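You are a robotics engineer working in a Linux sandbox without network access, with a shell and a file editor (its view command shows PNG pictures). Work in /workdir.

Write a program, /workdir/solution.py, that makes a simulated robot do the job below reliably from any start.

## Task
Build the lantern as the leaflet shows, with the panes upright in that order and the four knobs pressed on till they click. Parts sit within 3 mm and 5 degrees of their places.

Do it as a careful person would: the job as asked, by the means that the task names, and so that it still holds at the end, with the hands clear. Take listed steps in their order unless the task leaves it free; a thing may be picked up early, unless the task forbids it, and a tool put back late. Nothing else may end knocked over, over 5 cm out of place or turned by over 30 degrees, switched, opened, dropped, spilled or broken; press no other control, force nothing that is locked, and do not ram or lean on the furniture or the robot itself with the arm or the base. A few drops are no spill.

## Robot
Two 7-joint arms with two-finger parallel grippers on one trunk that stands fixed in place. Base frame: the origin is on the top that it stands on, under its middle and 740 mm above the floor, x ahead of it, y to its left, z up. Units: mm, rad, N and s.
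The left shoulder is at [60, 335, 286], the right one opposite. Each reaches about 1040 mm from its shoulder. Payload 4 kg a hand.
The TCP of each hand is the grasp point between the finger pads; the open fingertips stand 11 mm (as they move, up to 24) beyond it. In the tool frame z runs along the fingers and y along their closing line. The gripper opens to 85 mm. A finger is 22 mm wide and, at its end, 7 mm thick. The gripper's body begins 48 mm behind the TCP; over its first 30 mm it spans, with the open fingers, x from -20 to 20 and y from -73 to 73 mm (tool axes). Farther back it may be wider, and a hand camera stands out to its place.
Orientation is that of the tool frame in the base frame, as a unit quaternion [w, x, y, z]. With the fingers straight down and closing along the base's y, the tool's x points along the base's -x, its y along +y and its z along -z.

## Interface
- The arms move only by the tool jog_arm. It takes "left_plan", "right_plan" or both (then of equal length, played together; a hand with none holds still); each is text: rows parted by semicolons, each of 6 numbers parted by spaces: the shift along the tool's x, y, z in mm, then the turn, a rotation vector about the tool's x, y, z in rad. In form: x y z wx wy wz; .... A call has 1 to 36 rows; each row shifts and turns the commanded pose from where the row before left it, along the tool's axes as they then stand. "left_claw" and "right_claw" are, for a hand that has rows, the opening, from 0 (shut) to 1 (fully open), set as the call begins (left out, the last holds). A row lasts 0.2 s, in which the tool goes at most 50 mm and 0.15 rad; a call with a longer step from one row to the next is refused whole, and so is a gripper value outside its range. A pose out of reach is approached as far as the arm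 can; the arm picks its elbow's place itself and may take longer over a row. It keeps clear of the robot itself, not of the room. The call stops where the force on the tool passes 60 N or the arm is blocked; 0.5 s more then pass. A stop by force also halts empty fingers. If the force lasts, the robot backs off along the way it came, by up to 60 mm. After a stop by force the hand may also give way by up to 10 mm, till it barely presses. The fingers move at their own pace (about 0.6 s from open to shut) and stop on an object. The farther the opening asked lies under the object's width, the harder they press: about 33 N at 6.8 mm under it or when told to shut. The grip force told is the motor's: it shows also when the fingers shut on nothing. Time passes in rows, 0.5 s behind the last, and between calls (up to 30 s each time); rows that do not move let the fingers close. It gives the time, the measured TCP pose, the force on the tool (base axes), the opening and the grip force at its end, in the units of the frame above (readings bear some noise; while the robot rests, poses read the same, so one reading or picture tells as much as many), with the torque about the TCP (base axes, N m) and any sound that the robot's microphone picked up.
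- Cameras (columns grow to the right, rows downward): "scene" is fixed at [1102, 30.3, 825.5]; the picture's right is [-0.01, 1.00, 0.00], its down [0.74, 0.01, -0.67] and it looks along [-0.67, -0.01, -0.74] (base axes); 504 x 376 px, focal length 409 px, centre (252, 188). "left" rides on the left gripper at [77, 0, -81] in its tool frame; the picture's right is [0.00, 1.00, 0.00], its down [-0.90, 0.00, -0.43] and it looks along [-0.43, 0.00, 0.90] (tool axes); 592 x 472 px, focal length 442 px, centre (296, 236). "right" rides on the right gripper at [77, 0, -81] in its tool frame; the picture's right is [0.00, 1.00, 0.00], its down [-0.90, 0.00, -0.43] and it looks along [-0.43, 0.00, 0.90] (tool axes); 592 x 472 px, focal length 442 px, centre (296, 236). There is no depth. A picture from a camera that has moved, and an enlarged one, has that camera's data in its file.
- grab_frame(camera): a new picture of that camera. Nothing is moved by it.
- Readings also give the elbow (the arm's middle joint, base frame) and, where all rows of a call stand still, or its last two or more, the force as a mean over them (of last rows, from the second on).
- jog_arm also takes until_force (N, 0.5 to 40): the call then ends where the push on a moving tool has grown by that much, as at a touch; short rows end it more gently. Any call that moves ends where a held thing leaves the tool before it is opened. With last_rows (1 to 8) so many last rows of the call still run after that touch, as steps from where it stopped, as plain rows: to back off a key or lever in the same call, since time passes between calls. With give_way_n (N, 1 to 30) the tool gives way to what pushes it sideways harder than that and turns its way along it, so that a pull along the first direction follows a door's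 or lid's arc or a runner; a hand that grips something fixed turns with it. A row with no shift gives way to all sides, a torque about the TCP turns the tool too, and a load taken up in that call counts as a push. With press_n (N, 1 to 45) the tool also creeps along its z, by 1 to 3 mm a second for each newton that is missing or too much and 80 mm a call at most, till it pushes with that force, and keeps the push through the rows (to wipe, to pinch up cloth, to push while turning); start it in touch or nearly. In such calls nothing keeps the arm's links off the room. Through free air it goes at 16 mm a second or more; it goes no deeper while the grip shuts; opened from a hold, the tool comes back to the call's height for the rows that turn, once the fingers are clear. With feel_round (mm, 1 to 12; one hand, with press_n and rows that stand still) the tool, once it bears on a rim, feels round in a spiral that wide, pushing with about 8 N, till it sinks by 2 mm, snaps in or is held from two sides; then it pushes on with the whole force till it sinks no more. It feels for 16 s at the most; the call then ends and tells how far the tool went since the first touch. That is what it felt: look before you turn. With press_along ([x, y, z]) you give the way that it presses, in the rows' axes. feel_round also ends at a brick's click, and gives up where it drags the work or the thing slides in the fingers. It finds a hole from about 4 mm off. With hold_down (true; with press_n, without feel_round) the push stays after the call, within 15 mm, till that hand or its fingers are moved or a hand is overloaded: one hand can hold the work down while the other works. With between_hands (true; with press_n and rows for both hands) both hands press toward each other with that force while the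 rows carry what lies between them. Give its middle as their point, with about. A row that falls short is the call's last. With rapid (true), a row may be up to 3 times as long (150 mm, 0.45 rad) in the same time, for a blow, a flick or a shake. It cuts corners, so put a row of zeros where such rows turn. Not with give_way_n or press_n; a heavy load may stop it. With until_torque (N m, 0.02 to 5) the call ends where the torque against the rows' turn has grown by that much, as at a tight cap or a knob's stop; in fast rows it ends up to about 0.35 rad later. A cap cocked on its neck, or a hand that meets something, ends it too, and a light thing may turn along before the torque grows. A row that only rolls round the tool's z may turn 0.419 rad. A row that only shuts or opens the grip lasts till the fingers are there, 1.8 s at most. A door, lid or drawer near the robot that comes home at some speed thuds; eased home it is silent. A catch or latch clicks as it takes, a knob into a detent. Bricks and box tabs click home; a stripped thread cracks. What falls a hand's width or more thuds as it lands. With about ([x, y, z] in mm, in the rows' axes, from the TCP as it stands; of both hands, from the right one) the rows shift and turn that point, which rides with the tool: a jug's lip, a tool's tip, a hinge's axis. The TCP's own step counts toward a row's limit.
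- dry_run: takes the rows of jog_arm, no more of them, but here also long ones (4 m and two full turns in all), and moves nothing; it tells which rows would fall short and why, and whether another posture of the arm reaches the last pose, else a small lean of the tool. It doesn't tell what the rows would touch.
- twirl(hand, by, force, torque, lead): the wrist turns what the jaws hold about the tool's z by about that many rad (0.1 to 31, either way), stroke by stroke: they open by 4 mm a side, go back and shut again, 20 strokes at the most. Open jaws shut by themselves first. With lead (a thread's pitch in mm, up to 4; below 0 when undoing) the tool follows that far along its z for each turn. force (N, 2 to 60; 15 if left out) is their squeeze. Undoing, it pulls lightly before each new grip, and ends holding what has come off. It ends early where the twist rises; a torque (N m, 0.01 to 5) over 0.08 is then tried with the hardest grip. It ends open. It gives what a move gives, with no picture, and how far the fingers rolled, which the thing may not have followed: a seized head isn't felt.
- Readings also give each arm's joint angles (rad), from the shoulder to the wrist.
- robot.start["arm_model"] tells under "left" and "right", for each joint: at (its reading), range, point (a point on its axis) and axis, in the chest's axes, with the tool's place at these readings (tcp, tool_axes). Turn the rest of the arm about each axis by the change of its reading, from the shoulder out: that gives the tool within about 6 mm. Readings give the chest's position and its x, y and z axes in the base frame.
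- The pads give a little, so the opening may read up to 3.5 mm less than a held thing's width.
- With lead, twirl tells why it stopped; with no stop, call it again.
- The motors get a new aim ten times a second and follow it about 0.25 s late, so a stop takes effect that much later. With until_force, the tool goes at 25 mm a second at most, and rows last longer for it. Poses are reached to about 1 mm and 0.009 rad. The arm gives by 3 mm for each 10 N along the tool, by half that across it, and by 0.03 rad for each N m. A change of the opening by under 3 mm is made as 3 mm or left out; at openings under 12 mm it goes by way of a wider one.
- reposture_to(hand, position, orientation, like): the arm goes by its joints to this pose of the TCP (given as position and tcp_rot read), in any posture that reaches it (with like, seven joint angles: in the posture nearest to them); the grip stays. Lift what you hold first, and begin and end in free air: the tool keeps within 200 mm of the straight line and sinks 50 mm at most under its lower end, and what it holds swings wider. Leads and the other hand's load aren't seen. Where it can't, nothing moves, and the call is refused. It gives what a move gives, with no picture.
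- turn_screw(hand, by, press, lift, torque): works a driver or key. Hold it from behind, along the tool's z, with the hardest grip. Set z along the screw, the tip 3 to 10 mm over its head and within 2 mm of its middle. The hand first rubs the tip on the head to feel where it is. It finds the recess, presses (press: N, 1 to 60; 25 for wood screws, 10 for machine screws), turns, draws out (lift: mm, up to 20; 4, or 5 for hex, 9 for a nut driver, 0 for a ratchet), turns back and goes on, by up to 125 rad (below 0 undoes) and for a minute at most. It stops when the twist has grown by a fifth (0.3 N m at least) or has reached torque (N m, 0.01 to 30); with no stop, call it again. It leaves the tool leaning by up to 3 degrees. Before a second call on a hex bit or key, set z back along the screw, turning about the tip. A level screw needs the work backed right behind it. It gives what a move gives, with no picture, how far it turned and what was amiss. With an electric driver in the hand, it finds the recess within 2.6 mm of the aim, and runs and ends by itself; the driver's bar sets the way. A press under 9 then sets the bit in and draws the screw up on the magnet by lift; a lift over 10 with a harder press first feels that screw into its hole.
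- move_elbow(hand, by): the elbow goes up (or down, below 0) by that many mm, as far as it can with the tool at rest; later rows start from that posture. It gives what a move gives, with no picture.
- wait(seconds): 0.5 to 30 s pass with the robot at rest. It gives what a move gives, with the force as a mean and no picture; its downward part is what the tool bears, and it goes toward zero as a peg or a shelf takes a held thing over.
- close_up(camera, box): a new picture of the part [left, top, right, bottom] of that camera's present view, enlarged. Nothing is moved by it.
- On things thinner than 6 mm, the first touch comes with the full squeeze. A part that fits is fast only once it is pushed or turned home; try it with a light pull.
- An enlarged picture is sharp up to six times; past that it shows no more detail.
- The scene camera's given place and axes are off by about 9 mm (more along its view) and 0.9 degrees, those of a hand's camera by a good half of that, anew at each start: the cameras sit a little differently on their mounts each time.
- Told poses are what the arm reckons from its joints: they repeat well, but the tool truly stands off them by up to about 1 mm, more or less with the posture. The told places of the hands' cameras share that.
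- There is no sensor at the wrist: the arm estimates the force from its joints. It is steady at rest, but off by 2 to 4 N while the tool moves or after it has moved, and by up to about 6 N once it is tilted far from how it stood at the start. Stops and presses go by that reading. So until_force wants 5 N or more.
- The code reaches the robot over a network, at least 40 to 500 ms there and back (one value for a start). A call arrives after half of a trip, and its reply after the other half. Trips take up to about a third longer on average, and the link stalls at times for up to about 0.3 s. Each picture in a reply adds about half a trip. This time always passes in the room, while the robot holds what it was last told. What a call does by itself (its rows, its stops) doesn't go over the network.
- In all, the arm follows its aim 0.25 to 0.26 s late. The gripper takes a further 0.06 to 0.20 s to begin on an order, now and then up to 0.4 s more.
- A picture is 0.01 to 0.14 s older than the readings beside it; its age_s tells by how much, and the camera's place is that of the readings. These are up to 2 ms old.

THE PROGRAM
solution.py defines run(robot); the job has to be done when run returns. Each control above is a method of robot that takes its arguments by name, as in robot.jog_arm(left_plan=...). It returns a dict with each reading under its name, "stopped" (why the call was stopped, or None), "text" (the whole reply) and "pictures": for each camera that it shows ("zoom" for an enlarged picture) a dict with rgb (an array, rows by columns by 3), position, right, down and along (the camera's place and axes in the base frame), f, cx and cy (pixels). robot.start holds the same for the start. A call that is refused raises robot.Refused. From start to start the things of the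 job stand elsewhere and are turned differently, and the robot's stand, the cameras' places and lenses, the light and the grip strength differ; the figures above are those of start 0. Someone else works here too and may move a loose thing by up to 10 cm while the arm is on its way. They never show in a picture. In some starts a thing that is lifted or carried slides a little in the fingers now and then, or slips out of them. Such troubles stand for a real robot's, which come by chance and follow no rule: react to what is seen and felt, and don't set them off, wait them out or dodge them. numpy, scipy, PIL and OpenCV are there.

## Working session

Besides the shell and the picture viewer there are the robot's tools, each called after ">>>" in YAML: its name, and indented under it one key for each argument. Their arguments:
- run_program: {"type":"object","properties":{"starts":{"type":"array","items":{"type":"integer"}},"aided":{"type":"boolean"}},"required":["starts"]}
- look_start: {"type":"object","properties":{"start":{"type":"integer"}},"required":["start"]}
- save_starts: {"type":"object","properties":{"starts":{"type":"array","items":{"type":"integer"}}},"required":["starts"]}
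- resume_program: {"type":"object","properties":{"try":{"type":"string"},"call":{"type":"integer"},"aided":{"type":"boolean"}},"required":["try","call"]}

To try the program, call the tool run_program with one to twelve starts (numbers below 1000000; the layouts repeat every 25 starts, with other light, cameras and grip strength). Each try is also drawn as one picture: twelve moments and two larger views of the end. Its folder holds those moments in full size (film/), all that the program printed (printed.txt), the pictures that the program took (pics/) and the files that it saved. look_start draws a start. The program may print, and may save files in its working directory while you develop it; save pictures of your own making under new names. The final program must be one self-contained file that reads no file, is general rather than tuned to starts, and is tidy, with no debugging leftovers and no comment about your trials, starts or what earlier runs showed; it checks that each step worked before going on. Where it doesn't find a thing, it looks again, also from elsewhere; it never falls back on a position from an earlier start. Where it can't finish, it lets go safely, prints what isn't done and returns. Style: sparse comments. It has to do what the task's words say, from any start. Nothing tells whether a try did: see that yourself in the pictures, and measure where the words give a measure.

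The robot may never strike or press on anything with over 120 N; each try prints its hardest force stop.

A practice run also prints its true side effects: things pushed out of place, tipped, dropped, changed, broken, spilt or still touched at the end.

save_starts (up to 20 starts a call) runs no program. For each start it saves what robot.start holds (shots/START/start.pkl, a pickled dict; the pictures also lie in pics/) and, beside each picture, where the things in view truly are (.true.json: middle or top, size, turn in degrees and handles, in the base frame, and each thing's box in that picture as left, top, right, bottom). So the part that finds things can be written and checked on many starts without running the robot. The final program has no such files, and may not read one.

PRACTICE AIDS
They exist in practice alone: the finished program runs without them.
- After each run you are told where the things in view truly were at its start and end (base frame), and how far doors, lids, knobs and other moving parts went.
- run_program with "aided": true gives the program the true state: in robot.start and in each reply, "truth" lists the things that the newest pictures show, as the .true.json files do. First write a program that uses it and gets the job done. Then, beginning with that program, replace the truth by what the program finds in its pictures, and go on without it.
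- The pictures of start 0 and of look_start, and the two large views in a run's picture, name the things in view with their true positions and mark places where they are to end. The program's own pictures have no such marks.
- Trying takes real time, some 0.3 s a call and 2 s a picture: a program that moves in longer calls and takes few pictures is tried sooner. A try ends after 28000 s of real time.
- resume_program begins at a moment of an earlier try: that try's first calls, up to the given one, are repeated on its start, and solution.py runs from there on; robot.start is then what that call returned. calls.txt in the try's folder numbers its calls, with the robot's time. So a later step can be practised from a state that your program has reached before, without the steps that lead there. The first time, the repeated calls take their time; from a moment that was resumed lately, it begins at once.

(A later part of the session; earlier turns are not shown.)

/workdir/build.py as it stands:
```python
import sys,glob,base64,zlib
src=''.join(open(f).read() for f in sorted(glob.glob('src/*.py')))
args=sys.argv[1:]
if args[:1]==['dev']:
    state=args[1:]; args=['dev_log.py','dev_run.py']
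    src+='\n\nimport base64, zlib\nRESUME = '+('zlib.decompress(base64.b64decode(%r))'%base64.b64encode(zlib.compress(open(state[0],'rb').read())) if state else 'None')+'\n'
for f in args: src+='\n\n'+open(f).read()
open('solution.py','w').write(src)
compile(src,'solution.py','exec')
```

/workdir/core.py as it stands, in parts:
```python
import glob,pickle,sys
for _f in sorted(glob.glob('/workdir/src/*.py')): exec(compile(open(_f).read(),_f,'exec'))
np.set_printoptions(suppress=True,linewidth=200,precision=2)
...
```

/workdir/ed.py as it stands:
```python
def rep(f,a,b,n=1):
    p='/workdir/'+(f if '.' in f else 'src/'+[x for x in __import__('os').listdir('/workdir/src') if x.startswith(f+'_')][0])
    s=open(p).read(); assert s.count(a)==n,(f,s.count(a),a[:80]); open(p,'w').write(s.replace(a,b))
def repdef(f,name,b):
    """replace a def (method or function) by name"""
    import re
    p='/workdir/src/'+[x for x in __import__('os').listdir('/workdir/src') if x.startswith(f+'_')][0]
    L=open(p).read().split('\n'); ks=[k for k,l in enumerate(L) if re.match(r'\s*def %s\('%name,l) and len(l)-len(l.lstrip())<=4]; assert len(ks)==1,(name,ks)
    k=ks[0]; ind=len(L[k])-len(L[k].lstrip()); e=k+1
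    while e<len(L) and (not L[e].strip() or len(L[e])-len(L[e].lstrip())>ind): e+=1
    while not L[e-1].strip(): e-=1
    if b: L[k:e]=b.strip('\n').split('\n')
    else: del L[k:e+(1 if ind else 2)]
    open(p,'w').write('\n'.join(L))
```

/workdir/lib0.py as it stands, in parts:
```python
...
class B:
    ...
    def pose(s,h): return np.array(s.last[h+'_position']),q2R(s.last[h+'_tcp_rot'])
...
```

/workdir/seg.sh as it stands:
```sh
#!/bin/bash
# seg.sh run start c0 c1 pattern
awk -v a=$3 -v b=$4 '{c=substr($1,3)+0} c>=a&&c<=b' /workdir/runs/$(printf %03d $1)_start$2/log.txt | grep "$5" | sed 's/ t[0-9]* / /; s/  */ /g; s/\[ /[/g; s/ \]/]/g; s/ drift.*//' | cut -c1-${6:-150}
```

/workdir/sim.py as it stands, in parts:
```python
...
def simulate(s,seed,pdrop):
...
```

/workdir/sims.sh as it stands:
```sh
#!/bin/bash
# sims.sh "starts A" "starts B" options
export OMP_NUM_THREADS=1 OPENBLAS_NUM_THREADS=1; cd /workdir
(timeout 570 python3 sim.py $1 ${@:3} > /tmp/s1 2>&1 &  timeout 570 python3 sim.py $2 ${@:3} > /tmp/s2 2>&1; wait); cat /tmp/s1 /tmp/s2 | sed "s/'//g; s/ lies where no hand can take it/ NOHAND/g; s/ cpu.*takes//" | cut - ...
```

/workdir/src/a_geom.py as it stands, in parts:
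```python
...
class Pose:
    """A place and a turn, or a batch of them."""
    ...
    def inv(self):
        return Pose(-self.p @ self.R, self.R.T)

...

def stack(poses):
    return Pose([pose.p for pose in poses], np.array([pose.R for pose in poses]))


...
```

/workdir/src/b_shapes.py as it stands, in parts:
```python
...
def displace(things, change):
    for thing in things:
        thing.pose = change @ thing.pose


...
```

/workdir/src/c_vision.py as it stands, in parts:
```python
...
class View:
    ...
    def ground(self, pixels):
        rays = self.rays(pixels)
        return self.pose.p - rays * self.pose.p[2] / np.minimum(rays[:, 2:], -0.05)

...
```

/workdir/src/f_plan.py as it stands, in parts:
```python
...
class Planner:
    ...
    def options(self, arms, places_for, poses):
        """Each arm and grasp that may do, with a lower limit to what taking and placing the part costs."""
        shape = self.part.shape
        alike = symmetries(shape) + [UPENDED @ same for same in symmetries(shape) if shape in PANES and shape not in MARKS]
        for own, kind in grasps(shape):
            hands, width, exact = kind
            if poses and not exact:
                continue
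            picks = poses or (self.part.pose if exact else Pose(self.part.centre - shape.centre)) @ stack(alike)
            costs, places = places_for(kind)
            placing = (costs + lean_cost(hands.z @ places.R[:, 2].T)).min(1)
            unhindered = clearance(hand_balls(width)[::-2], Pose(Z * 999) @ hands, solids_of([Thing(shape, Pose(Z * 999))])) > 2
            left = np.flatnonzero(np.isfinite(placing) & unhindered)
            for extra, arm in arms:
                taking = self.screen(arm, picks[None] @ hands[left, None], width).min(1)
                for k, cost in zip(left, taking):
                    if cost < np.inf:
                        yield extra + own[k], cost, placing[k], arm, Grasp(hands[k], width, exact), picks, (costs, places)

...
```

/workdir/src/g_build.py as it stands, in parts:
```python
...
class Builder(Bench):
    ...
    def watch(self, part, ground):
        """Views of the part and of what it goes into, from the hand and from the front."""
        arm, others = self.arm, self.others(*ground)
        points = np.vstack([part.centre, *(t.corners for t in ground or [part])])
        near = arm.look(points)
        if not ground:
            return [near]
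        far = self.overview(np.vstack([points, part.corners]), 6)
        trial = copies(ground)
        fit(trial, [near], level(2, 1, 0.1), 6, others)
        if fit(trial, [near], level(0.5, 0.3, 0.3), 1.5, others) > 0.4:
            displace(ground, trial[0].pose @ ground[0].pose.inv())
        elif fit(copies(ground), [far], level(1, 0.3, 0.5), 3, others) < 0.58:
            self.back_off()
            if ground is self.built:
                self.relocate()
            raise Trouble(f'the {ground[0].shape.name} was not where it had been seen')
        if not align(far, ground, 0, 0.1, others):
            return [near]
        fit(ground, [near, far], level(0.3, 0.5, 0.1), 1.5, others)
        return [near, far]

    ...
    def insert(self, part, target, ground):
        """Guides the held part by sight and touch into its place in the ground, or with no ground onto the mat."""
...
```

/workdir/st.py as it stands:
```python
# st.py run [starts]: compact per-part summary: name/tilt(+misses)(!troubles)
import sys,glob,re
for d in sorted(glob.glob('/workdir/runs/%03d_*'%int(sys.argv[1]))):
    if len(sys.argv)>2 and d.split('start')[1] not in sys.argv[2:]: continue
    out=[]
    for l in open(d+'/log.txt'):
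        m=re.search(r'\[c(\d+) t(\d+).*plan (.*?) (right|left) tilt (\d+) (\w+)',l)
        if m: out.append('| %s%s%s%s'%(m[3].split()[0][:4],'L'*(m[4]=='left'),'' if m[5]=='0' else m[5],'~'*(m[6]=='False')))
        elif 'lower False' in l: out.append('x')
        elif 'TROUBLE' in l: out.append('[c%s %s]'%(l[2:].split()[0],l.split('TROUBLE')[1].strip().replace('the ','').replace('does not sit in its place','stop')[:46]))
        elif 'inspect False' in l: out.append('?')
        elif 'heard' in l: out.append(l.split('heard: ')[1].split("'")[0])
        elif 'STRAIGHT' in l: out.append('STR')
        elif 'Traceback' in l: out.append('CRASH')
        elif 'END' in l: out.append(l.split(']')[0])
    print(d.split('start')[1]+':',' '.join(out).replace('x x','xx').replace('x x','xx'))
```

```bash
cd /workdir && grep -n "def stack" -A3 src/a_geom.py; cat > /tmp/e.py <<'E'
import sys; sys.path.insert(0,'/workdir')
from ed import *
rep('g','''            displace(ground, trial[0].pose @ ground[0].pose.inv())
''','''            for thing, fitted in zip(ground, trial):
                thing.pose = fitted.pose
''')
rep('f','''.T)).min(1)
            unhindered''','''.T)).min(1, initial=np.inf)
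            unhindered''')
repdef('a','stack','''def stack(poses):
    return Pose(np.reshape([pose.p for pose in poses], (-1, 3)), np.reshape([pose.R for pose in poses], (-1, 3, 3)))
''')
E
python3 /tmp/e.py; grep -n "def stack" -B3 -A5 src/a_geom.py; ./sims.sh "0 8" "6 20"; cat > /tmp/h.py <<'E'
import sys; sys.path.insert(0,'/workdir')
from core import *
import sim
Builder.free_spots=lambda b,p:[]
sim.simulate(0,0,0)
E
python3 /tmp/h.py 2>&1 | tail -3 | cut -c1-300
```

```text
101:def stack(poses):
102-    return Pose([pose.p for pose in poses], np.array([pose.R for pose in poses]))
103-
104-
98-        return self.twisted(share * np.r_[other.p - self.p, rotvec(other.R @ self.R.T)])
99-
100-
101:def stack(poses):
102-    return Pose(np.reshape([pose.p for pose in poses], (-1, 3)), np.reshape([pose.R for pose in poses], (-1, 3, 3)))
103-
104-
105-def twist_between(a, b):
106-    return 2 * np.arcsin(np.minimum(norm(a.R - b.R, axis=(-2, -1)) / 8 ** 0.5, 1))
0 ok t747 15 {str1.4: 1, noway: 1, str0.6: 1, knob stop: 1}
8 ok t709 14 {str1.4: 1, noway: 1, str0.6: 1}
6 ok t725 15 {knob stop: 1}
20 ok t840 19 {noway: 1, str0.6: 1, knob stop: 5}
0 ok t737 cpu15 maxplan0.9 takes 15 {'str1.4': 1, 'noway': 1, 'str0.6': 1, 'drag': 1, 'knob lies where no hand can take it': 1}
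```

```bash
cd /workdir && rm -rf src_bak11 && cp -r src src_bak11 && python3 build.py dev && wc -l solution.py
```

```text
2205 solution.py
```

>>> run_program:
  starts: [181,183,184,185,186,187,188,189,190,191,192,193]

```text
start 181: the program ran to its end; ended at 1092 s after 617 calls; force stops 0; side effects: none; picture: runs/036_start181/film.png
truly, at the start (base frame, mm): lantern base middle [439.0, 55.0, 10.0], turned 22.0 degrees; battery tealight middle [362.0, -160.0, 34.0], turned -72.0 degrees; lantern post middle [146.0, -115.0, 69.0], turned 45.0 degrees; lantern post middle [183.0, -79.0, 69.0], turned 45.0 degrees; lantern post middle [220.0, -42.0, 69.0], turned 45.0 degrees; lantern post middle [257.0, -5.0, 69.0], turned 45.0 degrees; blossom pane middle [569.0, 221.0, 59.0], turned 42.0 degrees; sun pane middle [646.0, 135.0, 59.0], turned 42.0 degrees; leaf pane middle [530.0, 264.0, 59.0], turned 42.0 degrees; snowflake pane middle [607.0, 178.0, 59.0], turned 42.0 degrees; lantern frame middle [758.0, 343.0, 11.0], turned -45.0 degrees; lantern knob middle [326.0, -285.0, 9.0], turned 47.0 degrees; lantern knob middle [196.0, -155.0, 27.0], turned 134.0 degrees; lantern knob middle [216.0, -93.0, 27.0], turned 137.0 degrees; lantern pane board middle [643.0, 250.0, 13.0], turned 42.0 degrees; lantern post board middle [255.0, -113.0, 8.0], turned 45.0 degrees
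truly, at the end (base frame, mm): lantern base middle [439.0, 56.0, 10.0], turned 22.0 degrees; lantern post middle [462.0, 111.0, 73.0], turned -158.0 degrees; lantern post middle [384.0, 79.0, 73.0], turned -68.0 degrees; lantern post middle [493.0, 33.0, 73.0], turned 112.0 degrees; lantern post middle [415.0, 1.0, 73.0], turned 22.0 degrees; blossom pane middle [454.0, 17.0, 70.0], turned 22.0 degrees; sun pane middle [478.0, 72.0, 70.0], turned 112.0 degrees; leaf pane middle [423.0, 95.0, 70.0], turned 22.0 degrees; snowflake pane middle [399.0, 41.0, 70.0], turned 112.0 degrees; lantern frame middle [439.0, 56.0, 125.0], turned -158.0 degrees; lantern knob middle [415.0, 1.0, 141.0], turned 18.0 degrees; lantern knob middle [493.0, 33.0, 141.0], turned 135.0 degrees; lantern knob middle [462.0, 111.0, 141.0], turned 160.0 degrees; lantern knob middle [384.0, 79.0, 141.0], turned 129.0 degrees
The lantern is built.

start 183: the program ran to its end; ended at 1083 s after 603 calls; force stops 0; side effects: none; picture: runs/036_start183/film.png
truly, at the start (base frame, mm): lantern base middle [411.0, 3.0, 10.0], turned 43.0 degrees; battery tealight middle [328.0, -154.0, 34.0], turned -16.0 degrees; lantern post middle [146.0, -186.0, 69.0], turned 45.0 degrees; lantern post middle [183.0, -149.0, 69.0], turned 45.0 degrees; lantern post middle [220.0, -112.0, 69.0], turned 45.0 degrees; lantern post middle [257.0, -76.0, 69.0], turned 45.0 degrees; blossom pane middle [543.0, 138.0, 59.0], turned 41.0 degrees; sun pane middle [618.0, 50.0, 59.0], turned 41.0 degrees; leaf pane middle [505.0, 182.0, 59.0], turned 41.0 degrees; snowflake pane middle [581.0, 94.0, 59.0], turned 41.0 degrees; lantern frame middle [660.0, 234.0, 14.0], turned 140.0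 degrees; lantern knob middle [356.0, -267.0, 11.0], turned 169.0 degrees; lantern knob middle [281.0, -207.0, 27.0], turned 26.0 degrees; lantern knob middle [323.0, -230.0, 27.0], turned -135.0 degrees; lantern leaflet middle [296.0, 210.0, 133.0], turned 45.0 degrees; lantern post board middle [255.0, -184.0, 8.0], turned 45.0 degrees
truly, at the end (base frame, mm): lantern base middle [412.0, 3.0, 10.0], turned 43.0 degrees; lantern post middle [413.0, 63.0, 73.0], turned -136.0 degrees; lantern post middle [352.0, 5.0, 73.0], turned -46.0 degrees; lantern post middle [471.0, 1.0, 73.0], turned 133.0 degrees; lantern post middle [410.0, -56.0, 73.0], turned 43.0 degrees; blossom pane middle [440.0, -27.0, 70.0], turned 43.0 degrees; sun pane middle [442.0, 32.0, 70.0], turned 133.0 degrees; leaf pane middle [383.0, 34.0, 70.0], turned 44.0 degrees; snowflake pane middle [381.0, -26.0, 70.0], turned 133.0 degrees; lantern frame middle [412.0, 3.0, 125.0], turned 133.0 degrees; lantern knob middle [413.0, 63.0, 141.0], turned -107.0 degrees; lantern knob middle [410.0, -56.0, 141.0], turned 30.0 degrees; lantern knob middle [352.0, 5.0, 141.0], turned -104.0 degrees; lantern knob middle [471.0, 1.0, 141.0], turned -134.0 degrees
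The lantern is built.

start 184: the program ran to its end; ended at 1199 s after 675 calls; force stops 0; side effects: none; picture: runs/036_start184/film.png
truly, at the start (base frame, mm): lantern base middle [478.0, -180.0, 10.0], turned -20.0 degrees; battery tealight middle [429.0, -263.0, 13.0], turned -45.0 degrees; lantern post middle [172.0, -135.0, 69.0], turned 0.0 degrees; lantern post middle [224.0, -135.0, 69.0], turned 0.0 degrees; lantern post middle [276.0, -135.0, 69.0], turned 0.0 degrees; lantern post middle [328.0, -135.0, 69.0], turned 0.0 degrees; blossom pane middle [691.0, -177.0, 59.0], turned -16.0 degrees; sun pane middle [658.0, -288.0, 59.0], turned -16.0 degrees; leaf pane middle [707.0, -121.0, 59.0], turned -16.0 degrees; snowflake pane middle [675.0, -233.0, 59.0], turned -16.0 degrees; lantern frame middle [848.0, -269.0, 14.0], turned -95.0 degrees; lantern knob middle [126.0, -148.0, 11.0], turned 55.0 degrees; lantern knob middle [198.0, -263.0, 27.0], turned 68.0 degrees; lantern knob middle [214.0, -201.0, 27.0], turned 43.0 degrees; lantern knob middle [265.0, -199.0, 27.0], turned -103.0 degrees; lantern leaflet middle [477.0, 54.0, 133.0], turned 1.0 degrees
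truly, at the end (base frame, mm): lantern base middle [479.0, -181.0, 10.0], turned -19.0 degrees; lantern post middle [532.0, -155.0, 73.0], turned 161.0 degrees; lantern post middle [453.0, -127.0, 73.0], turned -109.0 degrees; lantern post middle [505.0, -234.0, 73.0], turned 71.0 degrees; lantern post middle [425.0, -206.0, 73.0], turned -19.0 degrees; blossom pane middle [493.0, -141.0, 70.0], turned -19.0 degrees; sun pane middle [439.0, -167.0, 70.0], turned 71.0 degrees; leaf pane middle [465.0, -220.0, 70.0], turned -20.0 degrees; snowflake pane middle [519.0, -194.0, 70.0], turned 71.0 degrees; lantern frame middle [479.0, -181.0, 125.0], turned -110.0 degrees; lantern knob middle [505.0, -234.0, 141.0], turned 44.0 degrees; lantern knob middle [453.0, -127.0, 141.0], turned -14.0 degrees; lantern knob middle [425.0, -206.0, 141.0], turned 24.0 degrees; lantern knob middle [532.0, -155.0, 141.0], turned -112.0 degrees
The lantern is built.

start 185: the program ran to its end; ended at 824 s after 547 calls; force stops 0; side effects: none; picture: runs/036_start185/film.png
truly, at the start (base frame, mm): lantern base middle [514.0, -168.0, 10.0], turned 24.0 degrees; battery tealight middle [358.0, -348.0, 24.0], turned -175.0 degrees; lantern post middle [222.0, -135.0, 69.0], turned 0.0 degrees; lantern post middle [274.0, -135.0, 69.0], turned 0.0 degrees; lantern post middle [326.0, -135.0, 69.0], turned 0.0 degrees; lantern post middle [378.0, -135.0, 69.0], turned 0.0 degrees; blossom pane middle [724.0, -183.0, 59.0], turned 8.0 degrees; sun pane middle [739.0, -298.0, 59.0], turned 8.0 degrees; leaf pane middle [716.0, -125.0, 59.0], turned 8.0 degrees; snowflake pane middle [731.0, -240.0, 59.0], turned 8.0 degrees; lantern frame middle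 [902.0, -171.0, 14.0], turned -9.0 degrees; lantern knob middle [197.0, -306.0, 27.0], turned 36.0 degrees; lantern knob middle [266.0, -349.0, 11.0], turned 6.0 degrees; lantern knob middle [187.0, -64.0, 11.0], turned -134.0 degrees; lantern knob middle [241.0, -218.0, 27.0], turned 110.0 degrees; lantern leaflet middle [550.0, 50.0, 133.0], turned 0.0 degrees
truly, at the end (base frame, mm): lantern base middle [514.0, -168.0, 10.0], turned 24.0 degrees; lantern post middle [535.0, -112.0, 73.0], turned -156.0 degrees; lantern post middle [570.0, -189.0, 73.0], turned 114.0 degrees; lantern post middle [459.0, -147.0, 73.0], turned -66.0 degrees; lantern post middle [493.0, -223.0, 73.0], turned 24.0 degrees; blossom pane middle [497.0, -130.0, 70.0], turned 24.0 degrees; sun pane middle [476.0, -185.0, 70.0], turned -66.0 degrees; leaf pane middle [531.0, -206.0, 70.0], turned 24.0 degrees; snowflake pane middle [553.0, -151.0, 70.0], turned -65.0 degrees; lantern frame middle [515.0, -168.0, 125.0], turned 24.0 degrees; lantern knob middle [570.0, -189.0, 141.0], turned 101.0 degrees; lantern knob middle [459.0, -147.0, 141.0], turned 140.0 degrees; lantern knob middle [493.0, -223.0, 141.0], turned 176.0 degrees; lantern knob middle [535.0, -112.0, 141.0], turned 103.0 degrees
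The lantern is built.

start 186: the program ran to its end; ended at 901 s after 521 calls; force stops 0; side effects: none; picture: runs/036_start186/film.png
truly, at the start (base frame, mm): lantern base middle [513.0, -196.0, 10.0], turned 2.0 degrees; battery tealight middle [322.0, -243.0, 34.0], turned -82.0 degrees; lantern post middle [172.0, -135.0, 69.0], turned 0.0 degrees; lantern post middle [224.0, -135.0, 69.0], turned 0.0 degrees; lantern post middle [276.0, -135.0, 69.0], turned 0.0 degrees; lantern post middle [328.0, -135.0, 69.0], turned 0.0 degrees; blossom pane middle [692.0, -180.0, 59.0], turned -3.0 degrees; sun pane middle [686.0, -296.0, 59.0], turned -3.0 degrees; leaf pane middle [695.0, -122.0, 59.0], turned -3.0 degrees; snowflake pane middle [689.0, -238.0, 59.0], turned -3.0 degrees; lantern frame middle [837.0, -309.0, 14.0], turned 50.0 degrees; lantern knob middle [151.0, -198.0, 27.0], turned -74.0 degrees; lantern knob middle [259.0, -350.0, 11.0], turned 104.0 degrees; lantern knob middle [146.0, -297.0, 27.0], turned -115.0 degrees; lantern leaflet middle [518.0, 53.0, 133.0], turned 4.0 degrees; lantern pane board middle [765.0, -212.0, 13.0], turned -3.0 degrees
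truly, at the end (base frame, mm): lantern base middle [512.0, -196.0, 10.0], turned 1.0 degrees; lantern post middle [553.0, -153.0, 73.0], turned -179.0 degrees; lantern post middle [469.0, -155.0, 73.0], turned -89.0 degrees; lantern post middle [554.0, -237.0, 73.0], turned 92.0 degrees; lantern post middle [471.0, -239.0, 73.0], turned 1.0 degrees; blossom pane middle [513.0, -238.0, 70.0], turned 1.0 degrees; sun pane middle [554.0, -195.0, 70.0], turned 91.0 degrees; leaf pane middle [511.0, -154.0, 70.0], turned 1.0 degrees; snowflake pane middle [470.0, -196.0, 70.0], turned 91.0 degrees; lantern frame middle [512.0, -196.0, 125.0], turned 91.0 degrees; lantern knob middle [554.0, -237.0, 141.0], turned -79.0 degrees; lantern knob middle [469.0, -155.0, 141.0], turned -105.0 degrees; lantern knob middle [471.0, -239.0, 141.0], turned -143.0 degrees; lantern knob middle [553.0, -153.0, 141.0], turned 175.0 degrees
The lantern is built.

start 187: the program ran to its end; ended at 3631 s after 2109 calls; force stops 0; side effects: none; picture: runs/036_start187/film.png
truly, at the start (base frame, mm): lantern base middle [462.0, -153.0, 10.0], turned -14.0 degrees; battery tealight middle [376.0, -268.0, 25.0], turned -165.0 degrees; lantern post middle [172.0, -135.0, 69.0], turned 0.0 degrees; lantern post middle [224.0, -135.0, 69.0], turned 0.0 degrees; lantern post middle [276.0, -135.0, 69.0], turned 0.0 degrees; lantern post middle [328.0, -135.0, 69.0], turned 0.0 degrees; blossom pane middle [700.0, -188.0, 59.0], turned 3.0 degrees; sun pane middle [707.0, -303.0, 59.0], turned 3.0 degrees; leaf pane middle [696.0, -130.0, 59.0], turned 3.0 degrees; snowflake pane middle [703.0, -246.0, 59.0], turned 3.0 degrees; lantern frame middle [849.0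, -150.0, 14.0], turned -38.0 degrees; lantern knob middle [274.0, -276.0, 27.0], turned -75.0 degrees; lantern knob middle [217.0, -209.0, 27.0], turned 137.0 degrees; lantern knob middle [130.0, -293.0, 11.0], turned -169.0 degrees; lantern leaflet middle [445.0, 41.0, 133.0], turned -3.0 degrees; lantern post board middle [250.0, -210.0, 8.0], turned 0.0 degrees
truly, at the end (base frame, mm): lantern base middle [462.0, -154.0, 10.0], turned -14.0 degrees; lantern post middle [513.0, -123.0, 73.0], turned 166.0 degrees; lantern post middle [431.0, -102.0, 73.0], turned -104.0 degrees; lantern post middle [493.0, -205.0, 73.0], turned 76.0 degrees; lantern post middle [411.0, -184.0, 73.0], turned -14.0 degrees; blossom pane middle [452.0, -194.0, 70.0], turned -14.0 degrees; sun pane middle [503.0, -163.0, 70.0], turned 76.0 degrees; leaf pane middle [472.0, -113.0, 70.0], turned -14.0 degrees; snowflake pane middle [421.0, -143.0, 70.0], turned 76.0 degrees; lantern frame middle [462.0, -154.0, 125.0], turned -104.0 degrees; lantern knob middle [493.0, -205.0, 141.0], turned -77.0 degrees; lantern knob middle [513.0, -123.0, 141.0], turned 123.0 degrees; lantern knob middle [411.0, -184.0, 141.0], turned 167.0 degrees
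Not done: the time is up. Still to be mounted: knob.

start 188: the program ran to its end; ended at 838 s after 556 calls; force stops 0; side effects: none; picture: runs/036_start188/film.png
truly, at the start (base frame, mm): lantern base middle [391.0, 61.0, 10.0], turned 17.0 degrees; battery tealight middle [293.0, -106.0, 34.0], turned 26.0 degrees; lantern post middle [146.0, -115.0, 69.0], turned 45.0 degrees; lantern post middle [183.0, -78.0, 69.0], turned 45.0 degrees; lantern post middle [220.0, -42.0, 69.0], turned 45.0 degrees; lantern post middle [257.0, -5.0, 69.0], turned 45.0 degrees; blossom pane middle [556.0, 203.0, 59.0], turned 34.0 degrees; sun pane middle [621.0, 107.0, 59.0], turned 34.0 degrees; leaf pane middle [524.0, 251.0, 59.0], turned 34.0 degrees; snowflake pane middle [589.0, 155.0, 59.0], turned 34.0 degrees; lantern frame middle [713.0, 312.0, 14.0], turned 6.0 degrees; lantern knob middle [288.0, -233.0, 27.0], turned 27.0 degrees; lantern knob middle [179.0, -272.0, 9.0], turned 159.0 degrees; lantern knob middle [372.0, -201.0, 11.0], turned -175.0 degrees; lantern knob middle [339.0, -221.0, 11.0], turned -43.0 degrees; lantern pane board middle [634.0, 222.0, 13.0], turned 34.0 degrees
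truly, at the end (base frame, mm): lantern base middle [391.0, 61.0, 10.0], turned 17.0 degrees; lantern post middle [419.0, 113.0, 73.0], turned -163.0 degrees; lantern post middle [339.0, 88.0, 73.0], turned -73.0 degrees; lantern post middle [444.0, 33.0, 73.0], turned 107.0 degrees; lantern post middle [364.0, 8.0, 73.0], turned 17.0 degrees; blossom pane middle [404.0, 20.0, 70.0], turned 17.0 degrees; sun pane middle [431.0, 73.0, 70.0], turned 107.0 degrees; leaf pane middle [379.0, 100.0, 70.0], turned 18.0 degrees; snowflake pane middle [351.0, 48.0, 70.0], turned 108.0 degrees; lantern frame middle [391.0, 61.0, 125.0], turned -72.0 degrees; lantern knob middle [419.0, 113.0, 141.0], turned 53.0 degrees; lantern knob middle [443.0, 33.0, 141.0], turned -113.0 degrees; lantern knob middle [364.0, 8.0, 141.0], turned -106.0 degrees; lantern knob middle [339.0, 88.0, 141.0], turned 54.0 degrees
The lantern is built.

start 189: the program ran to its end; ended at 977 s after 605 calls; force stops 0; side effects: none; picture: runs/036_start189/film.png
truly, at the start (base frame, mm): lantern base middle [476.0, 80.0, 10.0], turned 75.0 degrees; battery tealight middle [324.0, -93.0, 34.0], turned 22.0 degrees; lantern post middle [146.0, -115.0, 69.0], turned 45.0 degrees; lantern post middle [183.0, -79.0, 69.0], turned 45.0 degrees; lantern post middle [220.0, -42.0, 69.0], turned 45.0 degrees; lantern post middle [257.0, -5.0, 69.0], turned 45.0 degrees; blossom pane middle [569.0, 210.0, 59.0], turned 53.0 degrees; sun pane middle [662.0, 141.0, 59.0], turned 53.0 degrees; leaf pane middle [523.0, 245.0, 59.0], turned 53.0 degrees; snowflake pane middle [616.0, 175.0, 59.0], turned 53.0 degrees; lantern frame middle [768.0, 255.0, 14.0], turned -31.0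 degrees; lantern knob middle [220.0, -169.0, 27.0], turned -91.0 degrees; lantern knob middle [267.0, -302.0, 11.0], turned -110.0 degrees; lantern knob middle [169.0, -149.0, 27.0], turned -143.0 degrees; lantern leaflet middle [242.0, 239.0, 133.0], turned 44.0 degrees; lantern post board middle [255.0, -113.0, 8.0], turned 45.0 degrees
truly, at the end (base frame, mm): lantern base middle [476.0, 81.0, 10.0], turned 75.0 degrees; lantern post middle [446.0, 132.0, 73.0], turned -105.0 degrees; lantern post middle [527.0, 111.0, 73.0], turned 165.0 degrees; lantern post middle [425.0, 51.0, 73.0], turned -15.0 degrees; lantern post middle [506.0, 29.0, 73.0], turned 74.0 degrees; blossom pane middle [516.0, 70.0, 70.0], turned 76.0 degrees; sun pane middle [487.0, 121.0, 70.0], turned -15.0 degrees; leaf pane middle [435.0, 92.0, 70.0], turned 75.0 degrees; snowflake pane middle [465.0, 40.0, 70.0], turned -15.0 degrees; lantern frame middle [476.0, 81.0, 125.0], turned -105.0 degrees; lantern knob middle [506.0, 29.0, 141.0], turned -118.0 degrees; lantern knob middle [446.0, 132.0, 141.0], turned -114.0 degrees; lantern knob middle [425.0, 51.0, 141.0], turned -37.0 degrees; lantern knob middle [527.0, 111.0, 141.0], turned -100.0 degrees
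The lantern is built.

start 190: the program ran to its end; ended at 1123 s after 561 calls; force stops 0; side effects: none; picture: runs/036_start190/film.png
truly, at the start (base frame, mm): lantern base middle [415.0, 83.0, 10.0], turned 52.0 degrees; battery tealight middle [282.0, -57.0, 34.0], turned -70.0 degrees; lantern post middle [146.0, -115.0, 69.0], turned 45.0 degrees; lantern post middle [183.0, -79.0, 69.0], turned 45.0 degrees; lantern post middle [220.0, -42.0, 69.0], turned 45.0 degrees; lantern post middle [257.0, -5.0, 69.0], turned 45.0 degrees; blossom pane middle [532.0, 201.0, 59.0], turned 50.0 degrees; sun pane middle [621.0, 126.0, 59.0], turned 50.0 degrees; leaf pane middle [488.0, 238.0, 59.0], turned 50.0 degrees; snowflake pane middle [577.0, 163.0, 59.0], turned 50.0 degrees; lantern frame middle [632.0, 288.0, 14.0], turned -104.0 degrees; lantern knob middle [367.0, -199.0, 11.0], turned 2.0 degrees; lantern knob middle [311.0, -225.0, 27.0], turned -47.0 degrees; lantern knob middle [204.0, -123.0, 27.0], turned 122.0 degrees; lantern knob middle [102.0, -69.0, 11.0], turned 1.0 degrees; lantern leaflet middle [254.0, 242.0, 133.0], turned 44.0 degrees
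truly, at the end (base frame, mm): lantern base middle [415.0, 83.0, 10.0], turned 52.0 degrees; lantern post middle [408.0, 143.0, 73.0], turned -128.0 degrees; lantern post middle [474.0, 90.0, 73.0], turned 142.0 degrees; lantern post middle [356.0, 77.0, 73.0], turned -38.0 degrees; lantern post middle [422.0, 25.0, 73.0], turned 52.0 degrees; blossom pane middle [382.0, 109.0, 70.0], turned 52.0 degrees; sun pane middle [389.0, 51.0, 70.0], turned -38.0 degrees; leaf pane middle [448.0, 57.0, 70.0], turned 52.0 degrees; snowflake pane middle [441.0, 117.0, 70.0], turned -38.0 degrees; lantern frame middle [415.0, 84.0, 125.0], turned -128.0 degrees; lantern knob middle [408.0, 143.0, 141.0], turned 84.0 degrees; lantern knob middle [356.0, 77.0, 141.0], turned 34.0 degrees; lantern knob middle [474.0, 90.0, 141.0], turned 110.0 degrees; lantern knob middle [422.0, 25.0, 141.0], turned 63.0 degrees
The lantern is built.

start 191: the program ran to its end; ended at 1036 s after 628 calls; force stops 0; side effects: none; picture: runs/036_start191/film.png
truly, at the start (base frame, mm): lantern base middle [527.0, -220.0, 10.0], turned -36.0 degrees; battery tealight middle [346.0, -265.0, 34.0], turned -157.0 degrees; lantern post middle [172.0, -135.0, 69.0], turned 0.0 degrees; lantern post middle [224.0, -135.0, 69.0], turned 0.0 degrees; lantern post middle [276.0, -135.0, 69.0], turned 0.0 degrees; lantern post middle [328.0, -135.0, 69.0], turned 0.0 degrees; blossom pane middle [692.0, -189.0, 59.0], turned -4.0 degrees; sun pane middle [684.0, -305.0, 59.0], turned -4.0 degrees; leaf pane middle [697.0, -131.0, 59.0], turned -4.0 degrees; snowflake pane middle [688.0, -247.0, 59.0], turned -4.0 degrees; lantern frame middle [860.0, -183.0, 14.0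], turned -107.0 degrees; lantern knob middle [218.0, -309.0, 27.0], turned 17.0 degrees; lantern knob middle [128.0, -158.0, 9.0], turned 67.0 degrees; lantern knob middle [256.0, -168.0, 27.0], turned -179.0 degrees; lantern knob middle [214.0, -359.0, 11.0], turned -35.0 degrees; lantern leaflet middle [475.0, 33.0, 133.0], turned -1.0 degrees
truly, at the end (base frame, mm): lantern base middle [527.0, -220.0, 10.0], turned -36.0 degrees; lantern post middle [586.0, -211.0, 73.0], turned 143.0 degrees; lantern post middle [518.0, -161.0, 73.0], turned -126.0 degrees; lantern post middle [468.0, -229.0, 73.0], turned -36.0 degrees; lantern post middle [536.0, -279.0, 73.0], turned 54.0 degrees; blossom pane middle [493.0, -195.0, 70.0], turned 54.0 degrees; sun pane middle [502.0, -254.0, 70.0], turned -36.0 degrees; leaf pane middle [561.0, -245.0, 70.0], turned 54.0 degrees; snowflake pane middle [552.0, -186.0, 70.0], turned -37.0 degrees; lantern frame middle [527.0, -220.0, 125.0], turned -36.0 degrees; lantern knob middle [536.0, -279.0, 141.0], turned 16.0 degrees; lantern knob middle [586.0, -211.0, 141.0], turned -63.0 degrees; lantern knob middle [468.0, -229.0, 141.0], turned 155.0 degrees; lantern knob middle [518.0, -161.0, 141.0], turned 18.0 degrees
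The lantern is built.

start 192: the program ran to its end; ended at 1177 s after 591 calls; force stops 0; side effects: none; picture: runs/036_start192/film.png
truly, at the start (base frame, mm): lantern base middle [522.0, -218.0, 10.0], turned 9.0 degrees; battery tealight middle [351.0, -260.0, 34.0], turned -51.0 degrees; lantern post middle [172.0, -135.0, 69.0], turned 0.0 degrees; lantern post middle [224.0, -135.0, 69.0], turned 0.0 degrees; lantern post middle [276.0, -135.0, 69.0], turned 0.0 degrees; lantern post middle [328.0, -135.0, 69.0], turned 0.0 degrees; blossom pane middle [660.0, -192.0, 59.0], turned 7.0 degrees; sun pane middle [673.0, -307.0, 59.0], turned 7.0 degrees; leaf pane middle [654.0, -134.0, 59.0], turned 7.0 degrees; snowflake pane middle [667.0, -249.0, 59.0], turned 7.0 degrees; lantern frame middle [867.0, -287.0, 13.0], turned 172.0 degrees; lantern knob middle [169.0, -32.0, 9.0], turned 45.0 degrees; lantern knob middle [176.0, -294.0, 27.0], turned 178.0 degrees; lantern knob middle [133.0, -58.0, 11.0], turned -77.0 degrees; lantern leaflet middle [477.0, 53.0, 133.0], turned 0.0 degrees; lantern pane board middle [738.0, -211.0, 13.0], turned 7.0 degrees
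truly, at the end (base frame, mm): lantern base middle [523.0, -218.0, 10.0], turned 10.0 degrees; lantern post middle [557.0, -169.0, 73.0], turned -170.0 degrees; lantern post middle [474.0, -184.0, 73.0], turned -80.0 degrees; lantern post middle [571.0, -252.0, 73.0], turned 100.0 degrees; lantern post middle [488.0, -267.0, 73.0], turned 10.0 degrees; blossom pane middle [530.0, -259.0, 70.0], turned 10.0 degrees; sun pane middle [564.0, -211.0, 70.0], turned 100.0 degrees; leaf pane middle [516.0, -177.0, 70.0], turned 10.0 degrees; snowflake pane middle [481.0, -225.0, 70.0], turned 100.0 degrees; lantern frame middle [523.0, -218.0, 125.0], turned -170.0 degrees; lantern knob middle [474.0, -184.0, 141.0], turned -115.0 degrees; lantern knob middle [557.0, -169.0, 141.0], turned 118.0 degrees; lantern knob middle [488.0, -267.0, 141.0], turned 160.0 degrees; lantern knob middle [571.0, -252.0, 141.0], turned -130.0 degrees
The lantern is built.

start 193: the program ran to its end; ended at 921 s after 619 calls; force stops 0; side effects: none; picture: runs/036_start193/film.png
truly, at the start (base frame, mm): lantern base middle [529.0, -217.0, 10.0], turned -16.0 degrees; battery tealight middle [347.0, -304.0, 34.0], turned -14.0 degrees; lantern post middle [172.0, -135.0, 69.0], turned 0.0 degrees; lantern post middle [224.0, -135.0, 69.0], turned 0.0 degrees; lantern post middle [276.0, -135.0, 69.0], turned 0.0 degrees; lantern post middle [328.0, -135.0, 69.0], turned 0.0 degrees; blossom pane middle [681.0, -169.0, 59.0], turned -5.0 degrees; sun pane middle [672.0, -285.0, 59.0], turned -5.0 degrees; leaf pane middle [686.0, -111.0, 59.0], turned -5.0 degrees; snowflake pane middle [677.0, -227.0, 59.0], turned -5.0 degrees; lantern frame middle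 [822.0, -285.0, 14.0], turned 33.0 degrees; lantern knob middle [242.0, -198.0, 27.0], turned 43.0 degrees; lantern knob middle [231.0, -308.0, 27.0], turned -103.0 degrees; lantern knob middle [129.0, -248.0, 11.0], turned -170.0 degrees; lantern leaflet middle [480.0, 45.0, 133.0], turned 2.0 degrees; lantern pane board middle [754.0, -203.0, 13.0], turned -5.0 degrees
truly, at the end (base frame, mm): lantern base middle [529.0, -217.0, 10.0], turned -16.0 degrees; battery tealight middle [529.0, -216.0, 33.0], turned -4.0 degrees; lantern post middle [581.0, -187.0, 73.0], turned 164.0 degrees; lantern post middle [500.0, -165.0, 73.0], turned -106.0 degrees; lantern post middle [558.0, -269.0, 73.0], turned 75.0 degrees; lantern post middle [477.0, -246.0, 73.0], turned -16.0 degrees; blossom pane middle [518.0, -257.0, 70.0], turned -15.0 degrees; sun pane middle [570.0, -228.0, 70.0], turned 75.0 degrees; leaf pane middle [540.0, -176.0, 70.0], turned -15.0 degrees; snowflake pane middle [488.0, -206.0, 70.0], turned 75.0 degrees; lantern frame middle [529.0, -217.0, 125.0], turned 74.0 degrees; lantern knob middle [558.0, -269.0, 141.0], turned 7.0 degrees; lantern knob middle [581.0, -187.0, 141.0], turned 24.0 degrees; lantern knob middle [477.0, -246.0, 141.0], turned -76.0 degrees; lantern knob middle [500.0, -165.0, 141.0], turned -35.0 degrees
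The lantern is built.
```

```bash
cd /workdir; python3 st.py 36 | cut -c1-900; grep -h "lens" runs/036_start183/log.txt | head -5; ls -a runs/036_start187 | head -5
```

```text
181: | teal | post | post | post | post7 | blos15 | sun15 | leaf15 | snow15 | framL7 | knob82 [c413 knob stop] | knob38 snap | knob snap | knob15 snap | knob15 [c553 fingers did not close well on knob] ? | knob15 snap [c617 t1092 v188
183: | teal | post | post | post8 | post23 | blos | sun7 | leaf7 | snow | framL | knob snap | knobL112 [c449 knob stop] | knob82 [c480 knob stop] | knob38 snap | knob snap | knob8 snap [c603 t1082 v178
184: | teal135 [c74 tealight stop] | teal97 [c102 tealight stop] | teal | post | post | post STR | post8 | blos x [c319 blossom pane has shifted in fingers] | sun | leaf7 | snow x | fram22 | knob8 snap | knob15 snap | knob23 snap | knob23 thud [c599 knob slipped out of fingers] | knob23~ [c633 knob stop] | knob38 snap [c675 t1198 v208
185: | teal7 | post | post | post | post | blos7 | sun7 | leaf7 | snow7 | fram30 [c350 frame slipped out of fingers] | fram38 | knob snap | knob15 snap | knob30 snap | knob30 snap [c547 t824 v171
186: | teal | post | post | post | post8 | blos | sun | leaf | snow | fram15 | knob8 snap | knob30 snap | knob23 snap | knob38 snap [c521 t901 v162
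187: | teal7 | post | post | post | post8 | blos | sun | leaf | snow | fram22 | knob15 snap | knob15 snap | knob [c466 knob slipped out of fingers] ? ? ? ? ? STR ? [c553 knob lies where no hand can take it] ? ? ? ? ? ? ? ? ? ? ? ? ? ? ? ? ? ? STR [c762 knob lies where no hand can take it] ? ? ? ? ? ? ? ? ? ? ? ? ? ? ? ? ? ? ? ? ? [c1010 knob lies where no hand can take it] [c1019 knob lies where no hand can take it] | knob38 thud [c1040 knob slipped out of fingers] | knob82 [c1072 knob stop] | knob45 [c1081 right arm found no free way] | knob52 snap [c1132 knob lies where no hand can take it] ? ? ? STR ? ? [c1206 knob lies where no hand can take it] [c1215 knob lies where no hand can take it] [c1224 knob lies where no hand can take it] ? ? ? ? ? ? ? ? ? [c1330 knob lies where no hand can take it] [c1349 knob lies where no hand can take it] ? ? ? ? ? ? ? ? ? ? ? ? ? ? [c1507 knob lies whe
188: | teal | post | post | post | post7 | blos15 | sun7 | leaf15 | snow7 | framL | knob snap | knob snap | knob8 snap | knob38 snap [c556 t838 v176
189: | teal | post | post | post | post8 | blos15 [c246 blossom pane has shifted in fingers] | sun22 | leaf15 | snow15 | framL | knob15 snap | knob15 snap | knob15 snap | knob15 [c554 knob slipped out of fingers] | knob52 snap [c605 t977 v194
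190: | teal | post | post | post STR | post8 | blos7 x | sun15 | leaf7 | snow7 | framL | knob snap | knob8 snap | knob8 snap | knob8 snap [c561 t1123 v174
191: | teal | post | post | post | post8 | blos | sun | leaf | snow | fram22 | knob112 [c392 knob stop] | knob60 xxxxxxxx [c467 knob does not go in] [c474 knob has shifted in fingers] [c482 knob has shifted in fingers] snap | knob8 snap | knob23 snap | knob23 snap [c628 t1036 v206
192: | teal | post | post | post STR | post8 | blos | sun | leaf | snow | fram30 | knob38 snap | knob8 snap | knob15~ [c479 knob stop] | knob82 [c507 knob stop] | knob38 snap | knob30 snap [c591 t1177 v182
193: | teal | post | post | post | post8 | blos | sun | leaf | snow | fram15 | knob snap | knob15 snap | knob23 [c454 knob is no longer where it was seen] | knob30 snap | knob38 [c518 fingers did not get round knob] | knob38 [c535 fingers did not get round knob] | knob38 [c552 fingers did not get round knob] | knobL15 snap [c619 t921 v193
[c38 t77 v8]   lens right [ 2.17 -0.02  1.16] [-0.69  0.07  0.06] [ 0.2   0.41 -0.13]
[c79 t144 v21]   lens right [ 2.19 -0.04  0.86] [-0.8   0.37 -0.04] [ 0.26  0.15 -0.3 ]
[c122 t232 v34]   lens right [ 2.16 -0.06  0.92] [-0.99  0.23 -0.03] [ 0.11 -0.24  0.  ]
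[c175 t326 v49]   lens right [ 2.14 -0.07  1.01] [-0.73  0.24 -0.03] [ 0.07  0.   -0.1 ]
[c221 t409 v63]   lens right [ 2.14 -0.12  0.89] [-0.6   0.17 -0.07] [-0.16 -0.27  0.27]
.
..
calls.txt
film
film.png
```

```bash
cd /workdir && ./seg.sh 36 187 425 1340 'TROUBLE\|inspect\|took\|plan\|pressed\|PUT' 130 | grep -v "inspect False" | head -70; ./seg.sh 36 187 1340 2200 'TROUBLE\|inspect True\|pressed' 110 | tail -12
```

```text
[c437 v139] PUT True knob c[512.4 -121.7 142.6] yaw-153.5 lean0.7/-163 [-0.99 0.12 2.49] [0.12 0.69 0.04]
[c443 v141] pressed 25 [515.13 -119.97 175.38] [-1.7, -0.8, 25.4] 0.0
[c455 v146] inspect True knob c[176.8 -46.9 10.8] yaw0.0 lean0.0/160
[c455 v146] plan knob right tilt 0 True [-0. 0. 28.] 33.4 [306.18 1.18 28.14 0. 0. -0.83] cost 0 [] cpu 80
[c464 v147] took knob c[176.6 -46.3 40.9] yaw-160.3 lean0.3/-17 width 19.2 44.0
[c466 v147] TROUBLE the knob slipped out of the fingers
[c553 v175] inspect True knob c[463. -116.9 29.] yaw-18.1 lean69.6/-104
[c553 v175] TROUBLE the knob lies where no hand can take it
[c762 v245] inspect True knob c[500.1 -137.6 26.6] yaw-99.9 lean74.0/167
[c762 v245] TROUBLE the knob lies where no hand can take it
[c1010 v329] inspect True knob c[556.2 -37.8 28.1] yaw2.4 lean102.4/-39
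[c1010 v329] inspect True knob c[556.2 -37.8 28.1] yaw2.4 lean102.4/-39
[c1010 v329] TROUBLE the knob lies where no hand can take it
[c1019 v332] inspect True knob c[556.6 -37.9 28.2] yaw-6.1 lean106.5/-41
[c1019 v332] TROUBLE the knob lies where no hand can take it
[c1028 v335] inspect True knob c[129.3 -292.4 11.6] yaw-0.0 lean0.0/-7
[c1028 v335] plan knob right tilt 38 True [-3.58 0. 29.16] 33.4 [264.21 0.14 30.1 0.09 0.65 -0.14] cost 4 [] cpu 355
[c1038 v336] took knob c[148.8 -293.4 34.9] yaw180.0 lean0.5/-168 width 18.9 43.8
[c1040 v336] TROUBLE the knob slipped out of the fingers
[c1055 v341] inspect True knob c[320.7 -239.9 25.] yaw-12.8 lean86.6/76
[c1055 v341] plan knob right tilt 82 True [17.85 0. 15.35] 33.4 [287.63 0.41 43.06 -0.06 0.03 0.91] cost 12 [11, 11, 11, 11, 11, 1
[c1064 v342] took knob c[320.8 -239.5 55.1] yaw-109.3 lean86.5/76 width 18.9 44.4
[c1072 v343] PUT False knob c[461.1 -299.9 10.3] yaw-178.7 lean85.4/0 [-48.28 113.01 -119.68] [2.81 -85.39 3.21]
[c1072 v343] TROUBLE the knob does not sit in its place
[c1081 v346] inspect True knob c[460.4 -299.7 8.7] yaw-176.7 lean88.2/0
[c1081 v346] plan knob right tilt 45 True [17.68 0. 20.78] 33.4 [622.74 0.05 26.69 0.04 0.75 -0.05] cost 14 [11, 11, 11, 11, 11, 1
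[c1081 v346] TROUBLE the right arm found no free way
[c1090 v349] inspect True knob c[461. -299.6 8.9] yaw-179.1 lean84.3/-1
[c1090 v349] plan knob right tilt 52 True [-17.39 0. 23.19] 33.4 [575.49 0.05 27.49 0.03 0.55 3.08] cost 8 [11, 11, 11, 11, 11, 11
[c1100 v350] took knob c[461.6 -299.4 39.3] yaw0.0 lean84.3/-1 width 19.2 43.8
[c1114 v356] PUT True knob c[411. -183.9 142.5] yaw135.9 lean0.7/-156 [-1.13 -0.08 1.96] [-0.64 0.26 -0.35]
[c1120 v358] pressed 25 [413.11 -183.65 175.83] [-5.3, -1.4, 25.6] 0.0
[c1132 v363] inspect True knob c[556.3 -37.6 27.7] yaw-23.8 lean118.3/-57
[c1132 v363] TROUBLE the knob lies where no hand can take it
[c1206 v387] inspect True knob c[403.4 -27.9 25.1] yaw-168.1 lean95.1/105
[c1206 v387] inspect True knob c[403.4 -27.9 25.1] yaw-168.1 lean95.1/105
[c1206 v387] TROUBLE the knob lies where no hand can take it
[c1215 v390] inspect True knob c[402.4 -27. 33.8] yaw-132.8 lean62.3/128
[c1215 v390] TROUBLE the knob lies where no hand can take it
[c1224 v393] inspect True knob c[407.4 -23.3 33.8] yaw-127.5 lean107.2/147
[c1224 v393] TROUBLE the knob lies where no hand can take it
[c1330 v429] inspect True knob c[492.2 -178.3 28.7] yaw-109.4 lean51.8/167
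[c1330 v429] TROUBLE the knob lies where no hand can take it
[c1725 v561] inspect True knob c[666. -189.1 1.3] yaw92.7 lean66.9/4
[c1725 v561] TROUBLE the knob lies where no hand can take it
[c1823 v594] inspect True knob c[484.7 -186.8 20.8] yaw-89.2 lean53.6/166
[c1823 v594] TROUBLE the knob lies where no hand can take it
[c1912 v624] inspect True knob c[499.3 -152.7 30.6] yaw-61.5 lean61.4/166
[c1912 v624] TROUBLE the knob lies where no hand can take it
[c2098 v686] inspect True knob c[509.2 -152.6 30.] yaw74.9 lean99.8/-14
[c2098 v686] TROUBLE the knob lies where no hand can take it
[c2107 v689] inspect True knob c[501. -132.9 29.] yaw78.1 lean109.4/-11
[c2107 v689] TROUBLE the knob lies where no hand can take it
[c2107 v689] TROUBLE the time is up
[c2107 v689] TROUBLE the time is up
```

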